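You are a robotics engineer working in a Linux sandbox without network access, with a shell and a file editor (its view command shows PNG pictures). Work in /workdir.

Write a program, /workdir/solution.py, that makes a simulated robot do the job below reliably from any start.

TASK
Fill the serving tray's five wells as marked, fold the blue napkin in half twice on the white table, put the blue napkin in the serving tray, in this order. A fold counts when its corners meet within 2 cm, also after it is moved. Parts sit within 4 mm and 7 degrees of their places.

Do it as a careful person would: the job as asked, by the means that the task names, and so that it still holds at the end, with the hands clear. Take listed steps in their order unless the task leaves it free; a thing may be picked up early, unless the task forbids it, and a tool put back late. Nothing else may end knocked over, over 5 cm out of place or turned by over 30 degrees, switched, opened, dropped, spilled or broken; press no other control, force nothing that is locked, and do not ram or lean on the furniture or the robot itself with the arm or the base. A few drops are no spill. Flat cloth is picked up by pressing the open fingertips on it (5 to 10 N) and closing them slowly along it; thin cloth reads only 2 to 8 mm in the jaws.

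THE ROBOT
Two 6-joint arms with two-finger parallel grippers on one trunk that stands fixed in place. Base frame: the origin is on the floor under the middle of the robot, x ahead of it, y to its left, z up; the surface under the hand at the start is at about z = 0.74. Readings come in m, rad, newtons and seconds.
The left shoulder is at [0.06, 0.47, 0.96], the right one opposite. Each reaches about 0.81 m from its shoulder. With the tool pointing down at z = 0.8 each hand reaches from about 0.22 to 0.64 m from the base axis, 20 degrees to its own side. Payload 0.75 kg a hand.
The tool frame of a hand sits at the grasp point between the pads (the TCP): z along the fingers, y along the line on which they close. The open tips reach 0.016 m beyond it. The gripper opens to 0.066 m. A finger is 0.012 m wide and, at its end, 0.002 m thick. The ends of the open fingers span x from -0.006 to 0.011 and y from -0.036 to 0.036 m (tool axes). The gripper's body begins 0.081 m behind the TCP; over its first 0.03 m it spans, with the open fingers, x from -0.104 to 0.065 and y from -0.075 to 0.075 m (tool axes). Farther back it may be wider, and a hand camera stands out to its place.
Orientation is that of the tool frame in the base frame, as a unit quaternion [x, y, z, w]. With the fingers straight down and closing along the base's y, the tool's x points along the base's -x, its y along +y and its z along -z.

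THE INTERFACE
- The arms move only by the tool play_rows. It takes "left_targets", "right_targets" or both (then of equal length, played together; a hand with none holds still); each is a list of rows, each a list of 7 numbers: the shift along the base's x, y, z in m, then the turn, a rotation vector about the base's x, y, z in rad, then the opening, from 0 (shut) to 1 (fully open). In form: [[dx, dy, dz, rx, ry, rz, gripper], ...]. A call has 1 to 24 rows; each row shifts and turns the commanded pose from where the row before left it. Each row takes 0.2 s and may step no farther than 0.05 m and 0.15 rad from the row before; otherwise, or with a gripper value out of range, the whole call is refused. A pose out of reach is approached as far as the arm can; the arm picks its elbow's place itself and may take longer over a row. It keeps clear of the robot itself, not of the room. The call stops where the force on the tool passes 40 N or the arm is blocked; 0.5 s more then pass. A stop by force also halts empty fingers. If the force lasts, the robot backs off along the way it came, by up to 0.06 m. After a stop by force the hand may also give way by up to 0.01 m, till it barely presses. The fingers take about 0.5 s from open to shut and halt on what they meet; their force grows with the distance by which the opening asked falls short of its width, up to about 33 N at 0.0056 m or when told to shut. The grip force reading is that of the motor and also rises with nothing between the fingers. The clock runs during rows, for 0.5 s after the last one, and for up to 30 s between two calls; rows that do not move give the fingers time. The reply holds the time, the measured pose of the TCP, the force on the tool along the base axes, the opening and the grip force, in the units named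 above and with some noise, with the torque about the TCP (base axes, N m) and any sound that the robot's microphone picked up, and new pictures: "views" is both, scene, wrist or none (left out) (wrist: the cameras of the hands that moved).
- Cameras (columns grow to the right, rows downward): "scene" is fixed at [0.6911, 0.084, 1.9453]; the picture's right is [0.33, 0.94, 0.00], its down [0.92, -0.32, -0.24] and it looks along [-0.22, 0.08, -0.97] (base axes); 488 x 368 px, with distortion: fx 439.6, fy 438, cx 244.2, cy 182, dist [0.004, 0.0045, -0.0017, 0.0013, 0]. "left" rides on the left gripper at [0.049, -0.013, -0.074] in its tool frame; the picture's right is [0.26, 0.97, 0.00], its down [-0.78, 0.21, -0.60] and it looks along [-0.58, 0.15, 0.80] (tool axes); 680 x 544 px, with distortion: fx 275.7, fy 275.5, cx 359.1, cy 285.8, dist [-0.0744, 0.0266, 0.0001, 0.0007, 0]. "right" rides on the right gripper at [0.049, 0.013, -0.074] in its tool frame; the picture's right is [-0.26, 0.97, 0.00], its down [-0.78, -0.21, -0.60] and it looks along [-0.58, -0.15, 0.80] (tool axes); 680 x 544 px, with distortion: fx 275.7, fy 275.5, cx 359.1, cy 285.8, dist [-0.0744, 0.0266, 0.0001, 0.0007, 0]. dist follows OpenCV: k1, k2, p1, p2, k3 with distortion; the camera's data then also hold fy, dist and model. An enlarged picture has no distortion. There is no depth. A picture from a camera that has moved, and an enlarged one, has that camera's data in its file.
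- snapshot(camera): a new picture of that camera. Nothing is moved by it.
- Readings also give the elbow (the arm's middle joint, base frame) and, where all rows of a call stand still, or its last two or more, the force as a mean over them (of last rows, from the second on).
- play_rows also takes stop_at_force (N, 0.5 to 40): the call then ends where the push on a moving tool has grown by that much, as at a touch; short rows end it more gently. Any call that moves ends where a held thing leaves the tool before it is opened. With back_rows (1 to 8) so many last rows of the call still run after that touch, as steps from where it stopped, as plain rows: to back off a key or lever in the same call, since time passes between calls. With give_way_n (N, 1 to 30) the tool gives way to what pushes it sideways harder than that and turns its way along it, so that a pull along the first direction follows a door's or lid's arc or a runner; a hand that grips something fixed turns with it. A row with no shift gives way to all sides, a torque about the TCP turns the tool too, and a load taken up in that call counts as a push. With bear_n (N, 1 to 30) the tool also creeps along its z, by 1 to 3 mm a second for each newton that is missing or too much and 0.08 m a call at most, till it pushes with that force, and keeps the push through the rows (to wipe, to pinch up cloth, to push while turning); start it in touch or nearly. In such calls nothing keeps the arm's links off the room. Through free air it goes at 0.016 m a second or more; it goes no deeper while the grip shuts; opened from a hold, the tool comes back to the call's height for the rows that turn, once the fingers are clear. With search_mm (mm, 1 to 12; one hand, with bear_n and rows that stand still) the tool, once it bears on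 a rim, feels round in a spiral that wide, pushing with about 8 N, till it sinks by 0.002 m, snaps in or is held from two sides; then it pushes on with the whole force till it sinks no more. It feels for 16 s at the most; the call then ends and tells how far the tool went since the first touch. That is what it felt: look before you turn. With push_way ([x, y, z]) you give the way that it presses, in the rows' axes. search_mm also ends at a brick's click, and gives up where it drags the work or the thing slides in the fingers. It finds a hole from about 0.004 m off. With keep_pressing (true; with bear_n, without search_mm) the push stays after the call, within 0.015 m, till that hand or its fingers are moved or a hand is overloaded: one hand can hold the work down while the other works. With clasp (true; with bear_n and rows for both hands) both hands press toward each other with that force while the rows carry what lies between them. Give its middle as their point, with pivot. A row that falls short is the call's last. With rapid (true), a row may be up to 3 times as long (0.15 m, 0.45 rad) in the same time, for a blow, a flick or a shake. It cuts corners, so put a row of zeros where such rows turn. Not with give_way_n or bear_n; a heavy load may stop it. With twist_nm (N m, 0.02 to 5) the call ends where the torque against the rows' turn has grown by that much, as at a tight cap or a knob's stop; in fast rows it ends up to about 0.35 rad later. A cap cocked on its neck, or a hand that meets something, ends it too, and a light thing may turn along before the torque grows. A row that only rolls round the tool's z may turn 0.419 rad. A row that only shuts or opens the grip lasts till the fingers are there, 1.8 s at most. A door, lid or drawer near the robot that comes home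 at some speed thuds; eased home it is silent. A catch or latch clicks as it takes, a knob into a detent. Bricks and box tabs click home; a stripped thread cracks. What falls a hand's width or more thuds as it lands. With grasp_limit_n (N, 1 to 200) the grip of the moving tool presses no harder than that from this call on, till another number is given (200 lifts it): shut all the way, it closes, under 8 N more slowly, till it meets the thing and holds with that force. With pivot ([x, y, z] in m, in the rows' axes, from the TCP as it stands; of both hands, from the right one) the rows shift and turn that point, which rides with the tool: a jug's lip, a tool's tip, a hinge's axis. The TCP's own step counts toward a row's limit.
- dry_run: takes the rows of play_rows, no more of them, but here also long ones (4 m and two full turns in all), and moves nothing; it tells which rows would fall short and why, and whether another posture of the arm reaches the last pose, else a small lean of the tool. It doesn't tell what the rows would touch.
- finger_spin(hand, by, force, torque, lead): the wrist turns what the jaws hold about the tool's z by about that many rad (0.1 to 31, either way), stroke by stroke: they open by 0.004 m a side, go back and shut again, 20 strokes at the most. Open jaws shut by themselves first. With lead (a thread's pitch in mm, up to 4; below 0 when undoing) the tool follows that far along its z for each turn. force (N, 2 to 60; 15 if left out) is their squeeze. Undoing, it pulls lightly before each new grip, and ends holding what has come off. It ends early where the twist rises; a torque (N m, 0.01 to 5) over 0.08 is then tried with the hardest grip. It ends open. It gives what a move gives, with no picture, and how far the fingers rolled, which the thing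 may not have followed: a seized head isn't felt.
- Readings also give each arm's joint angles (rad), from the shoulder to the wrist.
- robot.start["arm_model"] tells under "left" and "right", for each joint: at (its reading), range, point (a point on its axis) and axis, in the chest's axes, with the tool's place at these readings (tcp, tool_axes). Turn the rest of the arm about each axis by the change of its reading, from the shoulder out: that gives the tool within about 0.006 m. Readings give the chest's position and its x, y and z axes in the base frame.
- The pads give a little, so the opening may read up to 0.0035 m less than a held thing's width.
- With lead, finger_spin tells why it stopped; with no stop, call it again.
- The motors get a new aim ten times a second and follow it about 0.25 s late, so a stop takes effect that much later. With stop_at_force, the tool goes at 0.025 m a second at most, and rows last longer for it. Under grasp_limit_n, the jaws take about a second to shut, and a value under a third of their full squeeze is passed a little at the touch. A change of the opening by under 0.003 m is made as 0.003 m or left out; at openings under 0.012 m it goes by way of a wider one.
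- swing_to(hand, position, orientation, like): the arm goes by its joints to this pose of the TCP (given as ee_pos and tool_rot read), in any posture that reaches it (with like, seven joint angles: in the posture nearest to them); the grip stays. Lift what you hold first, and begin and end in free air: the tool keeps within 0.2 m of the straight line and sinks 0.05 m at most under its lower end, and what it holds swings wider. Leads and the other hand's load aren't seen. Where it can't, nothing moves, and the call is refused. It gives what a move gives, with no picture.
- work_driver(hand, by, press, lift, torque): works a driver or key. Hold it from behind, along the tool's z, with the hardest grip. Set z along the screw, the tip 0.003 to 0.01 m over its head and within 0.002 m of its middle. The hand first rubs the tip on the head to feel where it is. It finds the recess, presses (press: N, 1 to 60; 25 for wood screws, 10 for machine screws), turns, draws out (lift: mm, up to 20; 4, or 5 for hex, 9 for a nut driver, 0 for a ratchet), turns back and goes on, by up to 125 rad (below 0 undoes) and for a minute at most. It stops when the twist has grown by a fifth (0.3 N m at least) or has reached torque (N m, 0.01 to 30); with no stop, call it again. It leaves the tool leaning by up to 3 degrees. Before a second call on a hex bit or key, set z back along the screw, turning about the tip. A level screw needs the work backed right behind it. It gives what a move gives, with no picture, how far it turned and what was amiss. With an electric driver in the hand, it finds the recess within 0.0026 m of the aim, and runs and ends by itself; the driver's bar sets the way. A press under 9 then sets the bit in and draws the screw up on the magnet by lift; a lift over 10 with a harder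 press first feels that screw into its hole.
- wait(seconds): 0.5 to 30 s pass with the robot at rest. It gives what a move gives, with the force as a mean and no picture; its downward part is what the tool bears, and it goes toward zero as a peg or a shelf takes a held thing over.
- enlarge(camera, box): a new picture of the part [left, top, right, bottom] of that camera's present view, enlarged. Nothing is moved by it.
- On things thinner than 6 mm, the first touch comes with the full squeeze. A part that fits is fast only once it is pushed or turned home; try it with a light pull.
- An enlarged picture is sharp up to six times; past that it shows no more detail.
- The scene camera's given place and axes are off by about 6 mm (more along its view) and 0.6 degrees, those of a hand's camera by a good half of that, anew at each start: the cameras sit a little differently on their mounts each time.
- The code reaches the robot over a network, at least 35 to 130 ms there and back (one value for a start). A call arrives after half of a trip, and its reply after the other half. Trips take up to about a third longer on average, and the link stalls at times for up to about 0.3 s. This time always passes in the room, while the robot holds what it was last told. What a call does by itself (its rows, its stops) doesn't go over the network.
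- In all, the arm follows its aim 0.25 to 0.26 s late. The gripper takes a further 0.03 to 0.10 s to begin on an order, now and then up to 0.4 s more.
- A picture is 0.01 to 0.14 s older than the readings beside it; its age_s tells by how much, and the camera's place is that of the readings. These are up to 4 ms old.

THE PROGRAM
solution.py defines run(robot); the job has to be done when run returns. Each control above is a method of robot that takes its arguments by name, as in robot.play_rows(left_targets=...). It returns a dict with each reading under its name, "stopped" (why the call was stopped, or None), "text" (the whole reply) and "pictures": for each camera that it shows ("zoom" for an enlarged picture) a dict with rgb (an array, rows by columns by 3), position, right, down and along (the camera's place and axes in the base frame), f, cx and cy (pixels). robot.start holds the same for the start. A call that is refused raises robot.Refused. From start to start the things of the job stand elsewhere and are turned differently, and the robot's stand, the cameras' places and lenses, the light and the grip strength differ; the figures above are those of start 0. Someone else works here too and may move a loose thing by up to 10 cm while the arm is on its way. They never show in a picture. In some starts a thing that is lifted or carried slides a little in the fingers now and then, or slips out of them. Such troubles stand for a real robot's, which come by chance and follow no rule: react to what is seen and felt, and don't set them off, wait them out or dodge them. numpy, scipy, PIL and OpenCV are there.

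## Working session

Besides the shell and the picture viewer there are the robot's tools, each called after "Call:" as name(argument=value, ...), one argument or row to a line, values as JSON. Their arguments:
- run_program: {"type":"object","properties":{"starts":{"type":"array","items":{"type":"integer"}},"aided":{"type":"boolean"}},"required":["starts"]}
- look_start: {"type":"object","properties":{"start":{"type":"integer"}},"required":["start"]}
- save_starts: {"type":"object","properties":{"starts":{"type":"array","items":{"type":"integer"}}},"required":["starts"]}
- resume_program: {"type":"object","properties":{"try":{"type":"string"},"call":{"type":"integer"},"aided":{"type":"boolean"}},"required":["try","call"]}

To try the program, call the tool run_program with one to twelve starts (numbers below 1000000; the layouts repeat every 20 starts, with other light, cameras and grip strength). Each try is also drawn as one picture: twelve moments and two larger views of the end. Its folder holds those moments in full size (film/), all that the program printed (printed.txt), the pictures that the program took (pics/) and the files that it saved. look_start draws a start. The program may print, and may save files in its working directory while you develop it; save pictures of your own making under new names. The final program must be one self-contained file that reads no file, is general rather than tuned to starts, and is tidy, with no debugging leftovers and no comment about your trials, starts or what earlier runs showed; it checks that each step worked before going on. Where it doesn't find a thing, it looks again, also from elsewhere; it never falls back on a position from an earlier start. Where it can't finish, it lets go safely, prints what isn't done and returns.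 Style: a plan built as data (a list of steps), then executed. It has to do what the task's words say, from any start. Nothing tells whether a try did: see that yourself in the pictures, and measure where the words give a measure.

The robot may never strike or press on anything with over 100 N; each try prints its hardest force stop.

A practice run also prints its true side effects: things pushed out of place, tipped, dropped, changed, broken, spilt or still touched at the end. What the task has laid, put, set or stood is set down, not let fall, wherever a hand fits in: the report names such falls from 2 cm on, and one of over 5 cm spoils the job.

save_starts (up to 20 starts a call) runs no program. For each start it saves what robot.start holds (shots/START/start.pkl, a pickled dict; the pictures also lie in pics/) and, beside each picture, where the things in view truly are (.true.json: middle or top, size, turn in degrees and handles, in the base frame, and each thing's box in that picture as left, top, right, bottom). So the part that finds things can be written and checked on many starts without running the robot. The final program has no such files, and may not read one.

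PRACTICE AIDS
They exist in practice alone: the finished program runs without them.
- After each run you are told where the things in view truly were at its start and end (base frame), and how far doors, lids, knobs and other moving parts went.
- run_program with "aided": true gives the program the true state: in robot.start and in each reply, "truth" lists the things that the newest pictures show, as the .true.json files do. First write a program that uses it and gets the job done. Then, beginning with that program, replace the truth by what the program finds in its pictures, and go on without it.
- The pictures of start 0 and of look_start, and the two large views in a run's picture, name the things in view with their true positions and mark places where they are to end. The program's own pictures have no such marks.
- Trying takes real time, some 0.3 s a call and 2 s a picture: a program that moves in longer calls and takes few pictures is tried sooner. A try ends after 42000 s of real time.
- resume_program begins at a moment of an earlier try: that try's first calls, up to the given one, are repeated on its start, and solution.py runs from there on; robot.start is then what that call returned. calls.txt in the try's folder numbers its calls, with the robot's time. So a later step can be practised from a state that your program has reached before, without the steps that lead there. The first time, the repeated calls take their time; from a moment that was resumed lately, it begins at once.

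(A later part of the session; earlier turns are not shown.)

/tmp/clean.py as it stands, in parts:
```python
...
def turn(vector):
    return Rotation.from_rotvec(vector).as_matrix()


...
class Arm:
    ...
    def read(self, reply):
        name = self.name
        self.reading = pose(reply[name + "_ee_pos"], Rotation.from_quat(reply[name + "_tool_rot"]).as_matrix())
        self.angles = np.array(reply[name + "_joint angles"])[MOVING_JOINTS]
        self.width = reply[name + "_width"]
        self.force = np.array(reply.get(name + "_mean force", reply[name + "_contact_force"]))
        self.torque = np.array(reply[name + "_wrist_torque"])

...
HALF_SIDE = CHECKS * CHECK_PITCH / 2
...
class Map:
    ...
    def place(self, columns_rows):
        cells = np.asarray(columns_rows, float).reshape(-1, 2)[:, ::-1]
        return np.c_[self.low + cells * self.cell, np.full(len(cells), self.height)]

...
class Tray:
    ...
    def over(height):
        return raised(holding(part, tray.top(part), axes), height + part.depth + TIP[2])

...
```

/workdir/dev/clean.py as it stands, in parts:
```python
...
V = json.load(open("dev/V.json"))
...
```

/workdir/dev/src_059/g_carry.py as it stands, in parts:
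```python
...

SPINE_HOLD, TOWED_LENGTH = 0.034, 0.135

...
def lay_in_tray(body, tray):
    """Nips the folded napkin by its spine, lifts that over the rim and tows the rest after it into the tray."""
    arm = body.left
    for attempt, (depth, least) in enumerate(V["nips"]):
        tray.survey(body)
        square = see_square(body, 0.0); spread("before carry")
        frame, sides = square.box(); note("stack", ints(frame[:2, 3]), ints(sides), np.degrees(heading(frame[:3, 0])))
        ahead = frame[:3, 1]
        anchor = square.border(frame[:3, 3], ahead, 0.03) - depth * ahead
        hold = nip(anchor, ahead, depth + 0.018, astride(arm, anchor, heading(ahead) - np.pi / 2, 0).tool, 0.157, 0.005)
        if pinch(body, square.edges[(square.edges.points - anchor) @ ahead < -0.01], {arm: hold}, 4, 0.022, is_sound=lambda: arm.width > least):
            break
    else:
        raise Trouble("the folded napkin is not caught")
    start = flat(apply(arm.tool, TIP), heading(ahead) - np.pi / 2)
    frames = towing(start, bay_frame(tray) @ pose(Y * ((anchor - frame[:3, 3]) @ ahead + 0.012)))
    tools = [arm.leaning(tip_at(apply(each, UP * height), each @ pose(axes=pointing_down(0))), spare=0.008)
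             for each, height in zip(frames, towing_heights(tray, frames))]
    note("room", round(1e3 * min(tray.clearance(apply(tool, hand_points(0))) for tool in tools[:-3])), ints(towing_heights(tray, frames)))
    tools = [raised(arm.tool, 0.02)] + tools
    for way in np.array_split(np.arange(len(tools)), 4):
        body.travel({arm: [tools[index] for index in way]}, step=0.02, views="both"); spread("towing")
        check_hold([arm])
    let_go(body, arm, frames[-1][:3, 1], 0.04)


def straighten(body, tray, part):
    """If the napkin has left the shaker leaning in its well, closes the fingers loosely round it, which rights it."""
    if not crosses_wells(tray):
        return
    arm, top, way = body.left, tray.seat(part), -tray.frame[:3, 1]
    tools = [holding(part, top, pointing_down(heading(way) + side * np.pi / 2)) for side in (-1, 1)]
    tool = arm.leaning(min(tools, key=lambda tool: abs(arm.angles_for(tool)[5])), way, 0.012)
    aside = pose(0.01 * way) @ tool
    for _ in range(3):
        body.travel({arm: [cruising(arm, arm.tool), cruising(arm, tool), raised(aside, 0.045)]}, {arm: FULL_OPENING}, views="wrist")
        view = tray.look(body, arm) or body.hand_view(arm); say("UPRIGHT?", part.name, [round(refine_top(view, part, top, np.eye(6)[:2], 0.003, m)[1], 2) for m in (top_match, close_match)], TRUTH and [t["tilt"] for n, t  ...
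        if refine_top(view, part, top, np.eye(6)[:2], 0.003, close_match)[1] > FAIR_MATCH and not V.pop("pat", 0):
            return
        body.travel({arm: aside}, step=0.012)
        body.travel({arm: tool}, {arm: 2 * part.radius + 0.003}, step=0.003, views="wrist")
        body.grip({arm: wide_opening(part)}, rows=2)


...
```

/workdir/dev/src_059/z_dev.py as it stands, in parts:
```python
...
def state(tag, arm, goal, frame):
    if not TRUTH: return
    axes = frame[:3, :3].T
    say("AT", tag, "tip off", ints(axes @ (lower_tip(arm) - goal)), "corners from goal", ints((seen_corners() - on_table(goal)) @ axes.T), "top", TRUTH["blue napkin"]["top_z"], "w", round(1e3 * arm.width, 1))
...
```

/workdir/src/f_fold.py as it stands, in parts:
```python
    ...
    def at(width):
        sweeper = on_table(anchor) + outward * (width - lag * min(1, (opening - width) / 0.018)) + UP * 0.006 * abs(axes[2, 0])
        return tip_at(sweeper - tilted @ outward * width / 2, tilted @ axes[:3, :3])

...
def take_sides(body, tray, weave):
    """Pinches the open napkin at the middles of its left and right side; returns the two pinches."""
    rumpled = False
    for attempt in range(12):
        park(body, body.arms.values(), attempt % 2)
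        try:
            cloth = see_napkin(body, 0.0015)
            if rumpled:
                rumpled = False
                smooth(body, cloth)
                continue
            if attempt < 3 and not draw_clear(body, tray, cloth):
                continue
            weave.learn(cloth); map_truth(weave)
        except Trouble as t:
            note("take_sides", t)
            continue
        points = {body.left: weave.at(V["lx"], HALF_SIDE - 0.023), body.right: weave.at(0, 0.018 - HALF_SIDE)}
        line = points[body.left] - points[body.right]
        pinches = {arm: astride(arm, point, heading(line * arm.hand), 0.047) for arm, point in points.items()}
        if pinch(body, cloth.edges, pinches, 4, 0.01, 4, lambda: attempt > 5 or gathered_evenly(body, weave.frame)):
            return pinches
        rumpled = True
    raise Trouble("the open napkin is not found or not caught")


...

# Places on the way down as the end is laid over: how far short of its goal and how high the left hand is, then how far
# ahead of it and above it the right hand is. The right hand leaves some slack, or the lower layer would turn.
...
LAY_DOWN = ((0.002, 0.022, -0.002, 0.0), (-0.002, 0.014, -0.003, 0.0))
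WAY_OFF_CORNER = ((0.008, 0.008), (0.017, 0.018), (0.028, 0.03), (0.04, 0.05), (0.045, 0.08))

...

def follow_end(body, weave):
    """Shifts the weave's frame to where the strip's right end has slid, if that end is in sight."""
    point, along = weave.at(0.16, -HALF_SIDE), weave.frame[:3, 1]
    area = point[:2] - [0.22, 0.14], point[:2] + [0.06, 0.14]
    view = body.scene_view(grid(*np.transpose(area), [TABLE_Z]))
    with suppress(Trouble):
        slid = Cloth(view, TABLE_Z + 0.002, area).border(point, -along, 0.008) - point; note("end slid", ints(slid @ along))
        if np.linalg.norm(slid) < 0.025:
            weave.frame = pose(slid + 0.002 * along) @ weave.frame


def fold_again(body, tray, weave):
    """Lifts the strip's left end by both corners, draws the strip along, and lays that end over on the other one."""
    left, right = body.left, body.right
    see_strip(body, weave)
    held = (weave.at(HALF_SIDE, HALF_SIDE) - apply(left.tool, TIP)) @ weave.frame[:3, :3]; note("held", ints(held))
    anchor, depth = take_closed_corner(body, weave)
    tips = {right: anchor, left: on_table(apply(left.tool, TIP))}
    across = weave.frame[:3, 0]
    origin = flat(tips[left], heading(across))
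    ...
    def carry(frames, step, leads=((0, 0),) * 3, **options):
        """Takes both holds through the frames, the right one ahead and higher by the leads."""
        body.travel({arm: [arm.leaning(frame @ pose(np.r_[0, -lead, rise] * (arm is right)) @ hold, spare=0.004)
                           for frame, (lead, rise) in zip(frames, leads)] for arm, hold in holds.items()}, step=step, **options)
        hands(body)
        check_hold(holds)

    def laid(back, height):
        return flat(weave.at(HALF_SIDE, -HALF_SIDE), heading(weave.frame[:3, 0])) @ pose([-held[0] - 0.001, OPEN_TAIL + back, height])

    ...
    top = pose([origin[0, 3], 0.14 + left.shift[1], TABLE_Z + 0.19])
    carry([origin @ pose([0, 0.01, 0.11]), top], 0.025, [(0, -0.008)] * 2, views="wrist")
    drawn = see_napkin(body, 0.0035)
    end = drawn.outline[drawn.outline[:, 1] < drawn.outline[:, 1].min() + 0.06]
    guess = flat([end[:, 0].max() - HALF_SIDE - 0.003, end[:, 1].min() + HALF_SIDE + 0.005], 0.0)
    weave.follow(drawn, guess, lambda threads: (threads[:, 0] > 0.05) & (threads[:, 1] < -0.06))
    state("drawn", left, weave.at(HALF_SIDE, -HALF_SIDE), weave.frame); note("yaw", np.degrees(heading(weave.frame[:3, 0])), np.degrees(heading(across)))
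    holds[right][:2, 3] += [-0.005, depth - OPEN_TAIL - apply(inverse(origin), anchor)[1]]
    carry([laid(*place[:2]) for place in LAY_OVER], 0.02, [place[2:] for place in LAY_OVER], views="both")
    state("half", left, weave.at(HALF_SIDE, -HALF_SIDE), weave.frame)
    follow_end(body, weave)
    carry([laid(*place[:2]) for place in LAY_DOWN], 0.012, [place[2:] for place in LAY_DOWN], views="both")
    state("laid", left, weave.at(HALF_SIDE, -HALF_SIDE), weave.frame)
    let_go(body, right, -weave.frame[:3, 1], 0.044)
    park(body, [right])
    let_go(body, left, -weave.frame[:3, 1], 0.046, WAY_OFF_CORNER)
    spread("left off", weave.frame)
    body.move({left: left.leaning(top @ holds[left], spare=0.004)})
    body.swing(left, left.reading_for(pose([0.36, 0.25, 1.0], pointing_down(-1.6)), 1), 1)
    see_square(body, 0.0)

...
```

```bash
cd /workdir && cp -r src dev/src_068 && python3 - <<'E'
import re
p='src/f_fold.py'; t=open(p).read()
old=t[t.index('# Places on the way down as the end is laid over'):t.index('WAY_OFF_CORNER =')]
new='''# Stretches of the way down as the end is laid over. A place tells how far short of its goal and how high the left hand is,
# then how far ahead of it and above it the right hand is. The right hand leaves some slack, or the lower layer would turn.
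LAY_OVER = (((0.145, 0.156, -0.011, -0.008), (0.052, 0.07, 0.0, 0.003)),
            ((0.027, 0.046, -0.002, 0.008),),
            ((0.002, 0.022, -0.004, 0.012), (-0.002, 0.014, -0.005, 0.014)))
'''
t=t.replace(old,new)
old=t[t.index('def follow_end'):t.index('def fold_again')]
t=t.replace(old,'')
old=t[t.index('    carry([laid(*place[:2]) for place in LAY_OVER]'):t.index('    state("laid", left')]
new='''    for places, step in zip(LAY_OVER, (0.02, 0.012, 0.012)):
        carry([laid(*place[:2]) for place in places], step, [place[2:] for place in places], views="both")
'''
t=t.replace(old,new)
t=t.replace('weave.at(V["lx"], HALF_SIDE - 0.023)','weave.at(0.003, HALF_SIDE - 0.023)')
open(p,'w').write(t)
p='src/g_carry.py'; t=open(p).read()
t=t.replace('SPINE_HOLD, TOWED_LENGTH = 0.034, 0.135','SPINE_DEPTHS, TOWED_LENGTH = (0.032, 0.033, 0.037, 0.042), 0.135')
t=t.replace('for attempt, (depth, least) in enumerate(V["nips"]):','for depth in SPINE_DEPTHS:')
t=t.replace(', is_sound=lambda: arm.width > least)',')')
t=t.replace(' and not V.pop("pat", 0)','')
open(p,'w').write(t)
E
echo '{}' > dev/V.json; python3 dev/clean.py dev/clean_out.py && sed -n 1,690p dev/clean_out.py
```

```text
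clean 2220 lines; longest 149 ; left over: []
"""Fills the serving tray's wells, folds the napkin twice and lays it in the tray."""
import re
from collections import namedtuple
from contextlib import suppress

import cv2
import numpy as np
from scipy import ndimage
from scipy.interpolate import CubicHermiteSpline
from scipy.optimize import least_squares
from scipy.spatial.transform import Rotation

HANDS = ("left", "right")
X, Y, UP = np.eye(3)
TABLE_Z = 0.74


# ---------------------------------------------------------------- geometry

def turn(vector):
    return Rotation.from_rotvec(vector).as_matrix()


def turn_vector(matrix):
    return Rotation.from_matrix(matrix[:3, :3]).as_rotvec()


def pose(position=(0, 0, 0), axes=None):
    result = np.eye(4)
    result[:3, 3] = position
    if axes is not None:
        result[:3, :3] = axes[:3, :3]
    return result


def inverse(frame):
    return pose(-frame[:3, :3].T @ frame[:3, 3], frame[:3, :3].T)


def apply(frame, points):
    return np.asarray(points, float) @ frame[:3, :3].T + frame[:3, 3]


def nudged(frame, step, pivot=None):
    """The frame shifted by step[:3] and turned by step[3:] about the pivot (default: its origin)."""
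    pivot = frame[:3, 3] if pivot is None else pivot
    rotation = turn(step[3:6])
    return pose(pivot + step[:3] + rotation @ (frame[:3, 3] - pivot), rotation @ frame[:3, :3])


def gap(frame, other):
    """The step that takes the frame to the other one."""
    return np.r_[other[:3, 3] - frame[:3, 3], turn_vector(other[:3, :3] @ frame[:3, :3].T)]


def unit(vectors):
    return vectors / (np.linalg.norm(vectors, axis=-1, keepdims=True) + 1e-12)


def heading(vector):
    return np.arctan2(vector[1], vector[0])


def level(angle):
    return np.array([np.cos(angle), np.sin(angle), 0.0])


def wrap(angle):
    return (angle + np.pi) % (2 * np.pi) - np.pi


def pointing_down(yaw, lean=0.0):
    """Tool axes with the hand camera facing along yaw and the fingers leaning that way."""
    return turn(UP * yaw) @ turn([0, -lean, 0]) @ np.diag([-1.0, 1.0, -1.0])


def grid(*axes):
    return np.stack(np.meshgrid(*axes, indexing="ij"), -1).reshape(-1, len(axes))


# ---------------------------------------------------------------- pictures

class View:
    """A picture together with its lens and the place of its camera."""

    def __init__(self, picture):
        self.rgb = np.asarray(picture["rgb"], np.float32)
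        self.size = np.array(self.rgb.shape[1::-1])
        axes = np.stack([picture["right"], picture["down"], picture["along"]], 1)
        self.camera = pose(picture["position"], Rotation.from_matrix(axes).as_matrix())
        self.focal = np.array([picture["f"], picture.get("fy", picture["f"])])
        self.middle = np.array([picture["cx"], picture["cy"]])
        self.dist = np.array(picture.get("dist", np.zeros(5)), float)
        self.hidden = np.zeros(self.rgb.shape[:2], np.uint8)
        self.whites = np.percentile(self.rgb[::4, ::4], 95, axis=(0, 1))
        self.white = self.whites[1]
        self._blurred = {}

    def project(self, points, camera=None):
        local = apply(inverse(self.camera if camera is None else camera), points)
        return self.pixels(local)

    def pixels(self, local):
        depth = np.maximum(local[..., 2], 0.3 * np.linalg.norm(local, axis=-1))
        x, y = local[..., 0] / depth, local[..., 1] / depth
        k1, k2, p1, p2, k3 = self.dist
        r = x * x + y * y
        gain = 1 + r * (k1 + r * (k2 + r * k3))
        bent = np.stack([x * gain + 2 * p1 * x * y + p2 * (r + 2 * x * x),
                         y * gain + p1 * (r + 2 * y * y) + 2 * p2 * x * y], -1)
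        return bent * self.focal + self.middle

    def on_plane(self, pixels, height, camera=None):
        camera = self.camera if camera is None else camera
        flat = (np.asarray(pixels, float).reshape(-1, 1, 2) - self.middle) / self.focal
        flat = cv2.undistortPoints(flat, np.eye(3), self.dist).reshape(-1, 2)
        rays = np.c_[flat, np.ones(len(flat))] @ camera[:3, :3].T
        return camera[:3, 3] + rays * ((height - camera[2, 3]) / rays[:, 2:])

    def sees(self, pixels, margin=3):
        inside = ((pixels > margin) & (pixels < self.size - 1 - margin)).all(-1)
        index = np.clip(pixels, 0, self.size - 1).astype(int)
        return inside & (self.hidden[index[..., 1], index[..., 0]] == 0)

    def colour(self, pixels, blur=0.7):
        if blur not in self._blurred:
            self._blurred[blur] = cv2.GaussianBlur(self.rgb, (0, 0), blur)
        return sample(self._blurred[blur], pixels)


def sample(image, pixels):
    """The image's values at these pixel positions, interpolated."""
    flat = np.asarray(pixels, np.float32).reshape(-1, 2)
    padded = np.pad(flat, ((0, -len(flat) % 1024 or 1024 * (len(flat) == 0)), (0, 0))).reshape(-1, 1024, 2)
    values = cv2.remap(image, padded, None, cv2.INTER_LINEAR, borderMode=cv2.BORDER_REPLICATE)
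    return values.reshape(-1, *image.shape[2:])[:len(flat)].reshape(*np.shape(pixels)[:-1], *image.shape[2:])


class Edges:
    """Points on a thing's edges, each with its direction and its look.

    A look is the change of log colour from the edge's left to its right, then the least brightness of its lighter
    side as a share of the picture's white.
    """

    def __init__(self, points=(), tangents=(), looks=()):
        self.points, self.tangents = np.reshape(points, (-1, 3)), np.reshape(tangents, (-1, 3))
        self.looks = np.reshape(looks, (-1, 4))

    def __len__(self):
        return len(self.points)

    def __add__(self, other):
        return Edges(np.r_[self.points, other.points], np.r_[self.tangents, other.tangents],
                     np.r_[self.looks, other.looks])

    def __getitem__(self, index):
        return Edges(self.points[index], self.tangents[index], self.looks[index])

    def moved(self, frame):
        return Edges(apply(frame, self.points), self.tangents @ frame[:3, :3].T, self.looks)

    @staticmethod
    def line(start, end, look, count):
        start, end = np.array(start, float), np.array(end, float)
        shares = (np.arange(count)[:, None] + 1) / (count + 1)
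        return Edges(start + shares * (end - start), [unit(end - start)] * count, [look] * count)

    @staticmethod
    def circle(middle, radius, look, count):
        angles = np.arange(count) * 2 * np.pi / count
        radial = np.stack([np.cos(angles), np.sin(angles), 0 * angles], 1)
        return Edges(middle + radius * radial, np.cross(UP, radial), [look] * count)

    def in_picture(self, view, camera):
        """Pixel positions, and the unit normals that point to each edge's right."""
        pixels = view.project(self.points, camera)
        along = unit(view.project(self.points + 1e-4 * self.tangents, camera) - pixels)
        return pixels, np.stack([-along[:, 1], along[:, 0]], 1)


def likeness(view, left, right, looks):
    """Near 1 where the colours left and right of an edge have the expected look, 0 or less where they don't."""
    seen, expected = np.log((right + 8) / (left + 8)), looks[..., :3]
    dot = np.einsum("...i,...i", seen, expected)
    power = (expected ** 2).sum(-1)
    astray = np.maximum(np.einsum("...i,...i", seen, seen) - dot ** 2 / power, 0) / power
    score = np.clip(dot / power, -0.3, 1.0) - 1.5 * np.minimum(np.sqrt(astray), 0.4) * (dot > 0)
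    light = np.maximum(left[..., 1], right[..., 1]) >= looks[..., 3] * view.white
    return np.where(light, score, np.minimum(score, 0))


def locate_edges(view, edges, camera, radius):
    """Where each edge lies in the picture, sought along its normal; also which were in view and which were found."""
    pixels, normals = edges.in_picture(view, camera)
    offsets = np.arange(-radius - 2, radius + 2.01, 0.5)
    colours = view.colour(pixels[:, None] + normals[:, None] * offsets[:, None])
    score = likeness(view, colours[:, :-8], colours[:, 8:], edges.looks[:, None])
    slope = np.maximum(((colours[:, 6:-2] - colours[:, 2:-6]) * unit(edges.looks[:, None, :3])).sum(-1), 0)
    offsets = offsets[4:-4]
    merit = np.maximum(score, 0) * np.sqrt(slope) * np.exp(-0.5 * (offsets / (radius + 1)) ** 2)
    best = merit.argmax(1)
    near = slope * (abs(offsets - offsets[best][:, None]) <= 2)
    weights = np.maximum(near - 0.6 * near.max(1, keepdims=True), 0) + 1e-9 * (offsets == offsets[best][:, None])
    shift = (weights * offsets).sum(1) / weights.sum(1)
    visible = view.sees(pixels + 3 * normals) & view.sees(pixels - 3 * normals)
    found = visible & (score[np.arange(len(best)), best] > 0.25) & (abs(shift) < radius - 0.25)
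    return pixels + normals * shift[:, None], normals, visible, found


class Fit:
    """Parameters refined till a model's edges lie on those of a picture.

    edges_at(parameters) gives the edges and camera_at(parameters) the camera's pose among them. The parameters are
    scaled so that each is expected to be about 1 or less, and are held toward zero by that much.
    """

    def __init__(self, view, edges_at, camera_at, guess, radii=(8, 5, 3, 3)):
        x = np.array(guess, float)
        for radius in radii:
            targets, normals, visible, found = locate_edges(view, edges_at(x), camera_at(x), radius)

            def misfit(y):
                return ((view.project(edges_at(y).points, camera_at(y)) - targets) * normals).sum(1)[found]

            errors = misfit(x)
            slopes = np.stack([(misfit(x + 1e-3 * row) - errors) * 1e3 for row in np.eye(len(x))], 1)
            for _ in range(4):
                weights = 1 / (1 + (errors / (0.25 * radius)) ** 2) / 1.5 ** 2
                normal = slopes.T @ (slopes * weights[:, None]) + np.eye(len(x))
                x -= np.linalg.solve(normal, slopes.T @ (weights * errors) + x)
                errors = misfit(x)
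        self.x, self.covariance = x, np.linalg.inv(normal)
        self.count = int((abs(errors) < 1.2).sum())
        self.share = self.count / max(visible.sum(), 1)


def best_camera(view, edges, camera, pivot, steps, width):
    """Of the camera's poses after these steps about the pivot, the one under which the edges match best."""
    edges = edges[view.sees(view.project(edges.points, camera), -20)]
    if len(edges) < 10:
        return camera
    edges = edges[::len(edges) // 200 + 1]
    _, normals = edges.in_picture(view, camera)
    scores = []
    for chunk in np.array_split(steps, len(steps) // 400 + 1):
        turns = Rotation.from_rotvec(chunk[:, 3:]).as_matrix()
        places = pivot + chunk[:, :3] + turns @ (camera[:3, 3] - pivot)
        pixels = view.pixels((edges.points - places[:, None]) @ (turns @ camera[:3, :3]))
        left, right = (view.colour(pixels + side * width * normals, width / 2) for side in (-1, 1))
        scores.append((likeness(view, left, right, edges.looks) * view.sees(pixels)).sum(1))
    return nudged(camera, steps[np.concatenate(scores).argmax()], pivot)


# ---------------------------------------------------------------- the arms

FULL_OPENING, THINNEST_HOLD = 0.066, 0.0009
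TIP = np.array([0.0035, 0.0, 0.016])
FINGER_OUTLINE = np.array([[0.01593, 0.01748, -0.02], [0.00856, 0.0005, 0.01757],
                           [-0.00134, 0.00007, 0.01647], [-0.02433, 0.00638, -0.048]])
FINGER_LOOK = (1.0, 0.9, 0.9, 0.0)
MOVING_JOINTS = [0, 1, 3, 4, 5, 6]
LONGEST_SPAN = 0.586


class Trouble(Exception):
    """A step did not work out."""


def finger_outlines(width):
    return [(FINGER_OUTLINE + [0, width / 2, 0]) * [1, side, 1] for side in (-1, 1)]


def finger_edges(width):
    edges = Edges()
    for outline in finger_outlines(width):
        for index, count in enumerate((14, 5, 20)):
            ends = outline[index:index + 2]
            edges += Edges.line(*(ends if outline[0, 1] > 0 else ends[::-1]), FINGER_LOOK, count)
    return edges


class Arm:
    """One arm: its kinematics, and what the pictures have shown of how its tool truly lies.

    The error of the readings is put down to offsets of the six joints, of the tool on the wrist, and of the whole arm
    in the scene camera's frame. Each fitted hand picture refines these offsets.
    """

    SPREAD = np.r_[0.012, 0.012, 0.015, 0.03, 0.025, 0.04, [0.001] * 3, 0.004, 0.004, 0.01, 0.015, 0.015, 0.002, 0.012]
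    UNEXPLAINED = np.r_[[0.001] * 3, [0.003] * 3]

    def __init__(self, name, start):
        self.name, self.hand = name, 1 if name == "right" else -1
        model = start["arm_model"][name]
        chest = pose(start["chest position"], np.array(start["chest axes"]).T)
        self.joint_points = apply(chest, np.array(model["point"])[MOVING_JOINTS])
        self.joint_axes = unit(np.array(model["axis"])[MOVING_JOINTS] @ chest[:3, :3].T)
        self.rest_angles = np.array(model["at"])[MOVING_JOINTS]
        self.limits = np.array(model["range"])[MOVING_JOINTS]
        self.rest_tool = chest @ pose(model["tcp"], Rotation.from_matrix(np.array(model["tool_axes"]).T).as_matrix())
        self.shoulder = self.joint_points[1]
        self.wrist = apply(inverse(self.rest_tool), self.joint_points[4])
        self.offsets = np.zeros(len(self.SPREAD))
        self.covariance = np.diag(self.SPREAD ** 2)
        self.extra = np.zeros(6)
        self.read(start)
        self.senses = np.zeros(6)
        self.restart(nudged(self.reading, 0.85 * self.lead(self.angles)))
        self.opening = min(self.width, FULL_OPENING)
        self.mount = inverse(self.reading) @ View(start["pictures"][name]).camera
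        self.mount_share = 0.5

    def read(self, reply):
        name = self.name
        self.reading = pose(reply[name + "_ee_pos"], Rotation.from_quat(reply[name + "_tool_rot"]).as_matrix())
        self.angles = np.array(reply[name + "_joint angles"])[MOVING_JOINTS]
        self.width = reply[name + "_width"]
        self.force = np.array(reply.get(name + "_mean force", reply[name + "_contact_force"]))
        self.torque = np.array(reply[name + "_wrist_torque"])

    def restart(self, command):
        """Takes note that the robot holds this command and has come to rest."""
        self.command, self.aim, self.trim = command, self.reading, np.zeros(6)

    def correct(self):
        """Takes what the arm has fallen short of its aim as something to make up for in the next short moves."""
        self.trim, self.aim = self.trim + gap(self.reading, self.aim), self.reading

    def lead(self, angles):
        """How far the command has to be ahead of the reading to make up for weight and for the joints' friction."""
        tool, slopes = self.kinematics(angles)
        lever = -slopes[2] - np.cross(slopes[3:].T, tool[:3, :3] @ self.wrist)[:, 2]
        sag = [0, 3.02 * lever[1] - 0.23, 0.98 * lever[2] + 0.21, 0, 0.04 - 2.24 * slopes[2, 4], 0]
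        slack = np.array([0.25, 0.03 + 1.46 * lever[1], 0.47, 0.12, 0.08, 0.32])
        return slopes @ np.radians(0.9 * slack * self.senses - sag)

    def rows(self, plan, plain):
        """The rows of play_rows for a list of readings with their openings, and the command after each of them.
< truncated lines 341-399 >
...ips through these points while the wrist's joints turn evenly to these angles."""
        angles, way = angles.copy(), []
        for tip, wrist in zip(tips, np.linspace(angles[3:], wrist_angles, len(tips) + 1)[1:]):
            angles[3:] = wrist
            way.append(self.bring(angles, [0, 1, 2], TIP, tip))
        return way

    def way_between(self, start, end, step):
        """Poses on the straight way from after start up to end; a wide turn goes the way round that the wrist allows."""
        way, angles = [start], [self.angles_for(tool) for tool in (start, end)]
        stages = int(abs(angles[1][5] - angles[0][5]) // 1.8) * 2
        for share in np.arange(1, stages) / max(stages, 1):
            turned = self.kinematics(angles[0] + share * (angles[1] - angles[0]))[0]
            way += straight(way[-1], pose(between(start, end, share)[:3, 3], turned), step)
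        return way[1:] + straight(way[-1], end, step)

    def route(self, tools, step):
        """Readings that lead through these true poses."""
        way = [self.aim]
        for tool in tools:
            way += self.way_between(way[-1], self.reading_for(tool), step)
        return way[1:]

    def span(self, tool):
        """How far the arm is stretched; a wrist below the shoulder counts for more, as the shoulder nears its stop."""
        reach = apply(tool, self.wrist) - self.shoulder - self.shift
        return np.linalg.norm(reach) + 0.28 * max(0.0, -reach[2])

    @property
    def shift(self):
        """Where the base's origin lies by the scene camera's reckoning."""
        return self.offsets[12:15]

    def bearing(self, point):
        return heading(point - self.shoulder)

    def reaches(self, tool, spare=0.0):
        if self.span(tool) > LONGEST_SPAN - spare:
            return False
        angles = self.angles_for(self.reading_for(tool))
        return bool((angles > self.limits[:, 0] + 0.12).all() and (angles < self.limits[:, 1] - 0.12).all())

    def leaning(self, tool, axis=None, spare=0.0):
        """This pose, leant about the fingertips (and about the axis, if given) just enough to be in reach."""
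        tip = apply(tool, TIP)
        axis = np.cross(UP, level(self.bearing(tip))) if axis is None else axis
        options = [nudged(tool, np.r_[0, 0, 0, axis * angle * way], tip)
                   for angle in np.arange(0, 1.0, 0.01) for way in (1, -1)]
        fitting = [option for option in options if self.span(option) <= LONGEST_SPAN - spare]
        return fitting[0] if fitting else min(options, key=self.span)

    def effects(self, reading, angles):
        """How each of the offsets shifts and turns the tool."""
        axes = np.kron(np.eye(2), reading[:3, :3])
        about_up = np.r_[np.cross(UP, reading[:3, 3] - [0.5, 0.1, 0]), UP]
        return np.c_[self.kinematics(angles)[1], axes, np.eye(6)[:, :3], about_up]

    @property
    def tool(self):
        """Where the tool truly is."""
        return nudged(self.reading, self.effects(self.reading, self.angles) @ self.offsets + self.extra)

    @property
    def aim_tool(self):
        """Where the tool would truly be, had it reached its aim."""
        return nudged(self.tool, gap(self.reading, self.aim))

    def reading_for(self, tool, wrist=None):
        """The reading at which the tool truly has this pose."""
        error = self.effects(tool, self.angles_for(tool, wrist)) @ self.offsets + self.extra
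        return nudged(tool, -error)

    def find_mount(self, view):
        """Finds where the hand camera sits on the tool from the outline of the fingers."""
        edges = finger_edges(self.width)
        across, along = np.arange(-0.010, 0.0101, 0.0014), np.arange(-0.018, 0.0181, 0.003)
        shifts = grid(across, across, along) @ self.mount[:3, :3].T
        rough = best_camera(view, edges, self.mount, np.zeros(3), np.c_[shifts, 0 * shifts], 4)
        spread = np.r_[[0.006] * 3, [0.005] * 3]
        fit = Fit(view, lambda x: edges, lambda x: nudged(self.mount, x * spread), gap(self.mount, rough) / spread)
        if fit.share > self.mount_share and fit.count > 40:
            self.mount, self.mount_share = nudged(self.mount, fit.x * spread), fit.share

    def view(self, picture):
        """A hand picture with the camera's true pose as far as known, and the fingers marked as hiding the rest."""
        view = View(picture)
        if self.mount_share < 0.75 and self.width > 0.06:
            self.find_mount(view)
        view.camera = self.tool @ self.mount
        for back, tip, far_tip, root in finger_outlines(self.width):
            outline = np.r_[np.linspace(tip + 1.8 * (back - tip), tip, 8),
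                            np.linspace(far_tip, far_tip + 1.3 * (root - far_tip), 8)]
            pixels = view.project(outline, self.mount)
            border = view.size[0] * (tip[1] > 0)
            rest = [[pixels[-1, 0], 2 * view.size[1]], [border, 2 * view.size[1]], [border, pixels[0, 1]]]
            cv2.fillPoly(view.hidden, [np.r_[pixels, rest].astype(np.int32)], 1)
        view.hidden = cv2.dilate(view.hidden, np.ones((5, 5)))
        return view

    def take_bearings(self, view, edges_from, loose=0.0):
        """Refines the offsets from known edges in a hand picture; edges_from(eye) gives those seen from there.

        The thing with these edges may have slid by about the distance loose. Returns how it has moved, or None if
        the edges are not found.
        """
        effects = self.effects(self.reading, self.angles)
        root = np.linalg.cholesky(self.covariance)
        expected = effects @ self.offsets
        tool = nudged(self.reading, expected)
        slides = loose * np.eye(6)[:, [0, 1, 5]] * [1, 1, 3]
        steps = np.c_[effects @ root, np.diag(self.UNEXPLAINED), slides]
        camera, guess = tool @ self.mount, np.zeros(steps.shape[1])
        edges = edges_from(camera[:3, 3])
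        doubt = np.linalg.norm(steps, axis=1)
        rough = camera
        if doubt[3:].max() > 0.02 or doubt[:3].max() > 0.006:
            shifts, turns = np.arange(-0.036, 0.0361, 0.006), np.arange(-0.12, 0.121, 0.03)
            rough = best_camera(view, edges, camera, tool[:3, 3], grid(shifts, shifts, [0], [0], [0], turns), 5)
        if doubt[3:].max() > 0.012 or doubt[:3].max() > 0.003:
            shifts, turns = np.array([-0.005, 0, 0.005]), np.arange(-0.03, 0.031, 0.015)
            rough = best_camera(view, edges, rough, tool[:3, 3], grid(shifts, shifts, shifts, turns, turns, turns), 3)
            guess = np.linalg.pinv(steps) @ gap(tool, rough @ inverse(self.mount))
        fit = Fit(view, lambda x: edges, lambda x: nudged(self.reading, expected + steps @ x) @ self.mount, guess)
        if fit.count < 25 or fit.share < (0.3 if np.linalg.norm(fit.x) < 2 else 0.55) or np.linalg.norm(fit.x) > 6:
            return None
        size = len(self.offsets)
        self.offsets = self.offsets + root @ fit.x[:size]
        self.covariance = root @ fit.covariance[:size, :size] @ root.T + np.diag((0.01 * self.SPREAD) ** 2)
        self.extra = self.UNEXPLAINED * fit.x[size:size + 6]
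        view.camera = self.tool @ self.mount
        return nudged(np.eye(4), -slides @ fit.x[-3:], self.tool[:3, 3])


def between(start, end, share):
    return nudged(start, share * gap(start, end))


def straight(start, end, step):
    """Poses from after start up to end, no farther apart than step."""
    way = gap(start, end)
    count = int(max(1, np.ceil(np.linalg.norm(way[:3]) / step), np.ceil(np.linalg.norm(way[3:]) / 0.14)))
    return [nudged(start, way * (index + 1) / count) for index in range(count)]


def raised(tool, height):
    return pose(tool[:3, 3] + UP * height, tool)


def tip_at(point, axes):
    """The tool pose that puts the middle between the fingertips at this point."""
    return pose(point - axes[:3, :3] @ TIP, axes)


class Body:
    """The robot: moves its arms to true poses and takes its pictures."""

    def __init__(self, robot):
        self.robot = robot
        self.arms = {name: Arm(name, robot.start) for name in HANDS}
        self.left, self.right = self.arms["left"], self.arms["right"]
        self.overview = View(robot.start["pictures"]["scene"])
        self.scene_shift = np.zeros(3)
        self.pictures = {}
        for arm in self.arms.values():
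            arm.view(robot.start["pictures"][arm.name])

    def play(self, ways, openings=None, **options):
        """Plays a list of readings for each arm, a row each; returns why the arms stopped early, if they did.

        An arm's opening is one number, reached gradually, or a list with one for each row. Where an arm falls a
        little short of a row, the remaining rows are played all the same.
        """
        count = max(len(way) for way in ways.values())
        plans = {}
        for arm, way in ways.items():
            opening = (openings or {}).get(arm, arm.opening)
            widths = opening if np.ndim(opening) else np.linspace(arm.opening, opening, count + 1)[1:]
            plans[arm] = list(zip(way + way[-1:] * (count - len(way)), widths))
        done = 0
        while done < count:
            last = min(done + 24, count)
            parts = {arm: arm.rows(plan[done:last], "bear_n" in options) for arm, plan in plans.items()}
            reply = self.robot.play_rows(**{arm.name + "_targets": rows for arm, (rows, _) in parts.items()},
                                         **{key: options[key] for key in options if last == count or key != "views"})
            short = re.search(r"out of reach.*?row (\d+)", reply["text"])
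            played = int(short.group(1)) if short else last - done
            done += played
            self.pictures = reply["pictures"]
            for arm in self.arms.values():
                arm.read(reply)
            for arm, plan in plans.items():
                (arm.aim, arm.opening), arm.command = plan[done - 1], parts[arm][1][played - 1]
            astray = max(np.linalg.norm(gap(arm.reading, arm.aim)[:3]) for arm in plans)
            for arm in plans:
                if reply["stopped"] or "bear_n" in options or f"{arm.name} hand out of" in reply["text"]:
                    arm.restart(arm.reading)
            if reply["stopped"]:
                return reply["stopped"]
            if short and astray > 0.04:
                raise Trouble("a pose is out of the arm's reach")
        return None

    def move(self, goals, openings=None, step=0.04, rest=0, **options):
        """Moves each arm through its true pose or list of them; the arms start together."""
        ways = {arm: arm.route(goal if isinstance(goal, list) else [goal], step) for arm, goal in goals.items()}
        return self.play({arm: way + way[-1:] * rest for arm, way in ways.items()}, openings, **options)

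    def glide(self, arm, tools, step, **options):
        """Moves through true poses near the straight wrist, in more rows where the joints have to turn fast."""
        coarse = [arm.aim] + arm.route(tools, step)
        changes = abs(np.diff([arm.angles_for(tool) for tool in coarse], axis=0)).max(1)
        way = [between(start, end, share) for start, end, change in zip(coarse, coarse[1:], changes)
               for share in np.linspace(0, 1, int(min(5, change // 0.22 + 1)) + 1)[1:]]
        stopped = self.play({arm: way + way[-1:]}, **options)
        arm.correct()
        return stopped

    def swing(self, arm, reading, wrist):
        """Goes by the joints to a reading, with the wrist bent down (1) or up (-1); by stages if it is refused at one go."""
        start, end = arm.angles, arm.angles_for(reading, wrist)
        try:
            self.swing_joints(arm, end)
        except self.robot.Refused:
            for angles in np.linspace(start, end, 4)[1:]:
                self.swing_joints(arm, angles)
        if arm.angles[4] * wrist < 0:
            raise Trouble("the wrist did not turn over")

    def swing_joints(self, arm, angles):
        arm.senses = np.clip(arm.senses + (angles - arm.angles) / 0.001, -1, 1)
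        reading = arm.kinematics(angles)[0]
        command = nudged(reading, arm.lead(angles))
        reply = self.robot.swing_to(hand=arm.name, position=command[:3, 3].tolist(),
                                    orientation=Rotation.from_matrix(command[:3, :3]).as_quat().tolist(),
                                    like=np.insert(angles, 2, 0.0).tolist())
        self.pictures = {}
        arm.read(reply)
        arm.aim = reading
        arm.restart(arm.reading if reply["stopped"] else command)
        if reply["stopped"]:
            raise Trouble(f"an arm was stopped on its way ({reply['stopped']})")

    def grip(self, openings, rows=1, **options):
        return self.play({arm: [arm.aim] * rows for arm in openings}, openings, **options)

    def travel(self, goals, openings=None, **options):
        """Moves through free air and notes how far each arm fell short."""
        stopped = self.move(goals, openings, rest=1, **options)
        if stopped:
            raise Trouble(f"an arm was stopped on its way ({stopped})")
        for arm in goals:
            arm.correct()

    def ease(self, arm, point, target, step=0.006, **options):
        """Brings a point of the tool's frame to a target near by, with the shoulder's lift and the wrist alone.

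        The tool tilts a little, but no stiff joint has to turn back against its friction.
        """
        angles, start, shift = arm.angles_for(arm.aim), apply(arm.aim, point), target - apply(arm.aim_tool, point)
        shares = np.linspace(0, 1, int(np.linalg.norm(shift) / step) + 2)[1:]
        way = [arm.bring(angles, [1, 3, 4], point, start + share * shift) for share in shares]
        stopped = self.play({arm: way + way[-1:]}, **options)
        arm.correct()
        return stopped

    def hand_view(self, arm):
        """What the hand camera shows now."""
        if arm.name not in self.pictures:
            self.pictures.update(self.robot.snapshot(camera=arm.name)["pictures"])
        return arm.view(self.pictures[arm.name])

    def scene_view(self, points=None):
        """A new picture from the scene camera, enlarged round the points if there are any."""
        if points is None:
            view = View(self.robot.snapshot(camera="scene")["pictures"]["scene"])
        else:
            pixels = self.overview.project(points)
            low = np.clip(pixels.min(0), 0, self.overview.size - 20)
            high = np.clip(pixels.max(0), low + 20, self.overview.size)
            view = View(self.robot.enlarge(camera="scene", box=[int(v) for v in (*low, *high)])["pictures"]["zoom"])
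        view.camera[:3, 3] += self.scene_shift
        return view


# ---------------------------------------------------------------- seeing the napkin

CHECK_LOOK = (0.85, 0.52, 0.17, 0.25)
CHECK_PITCH, STRIPE, CHECKS = 0.0603, 0.0133, 6
HALF_SIDE = CHECKS * CHECK_PITCH / 2
WORK_AREA = ((0.16, -0.42), (0.86, 0.62))


class Map:
```

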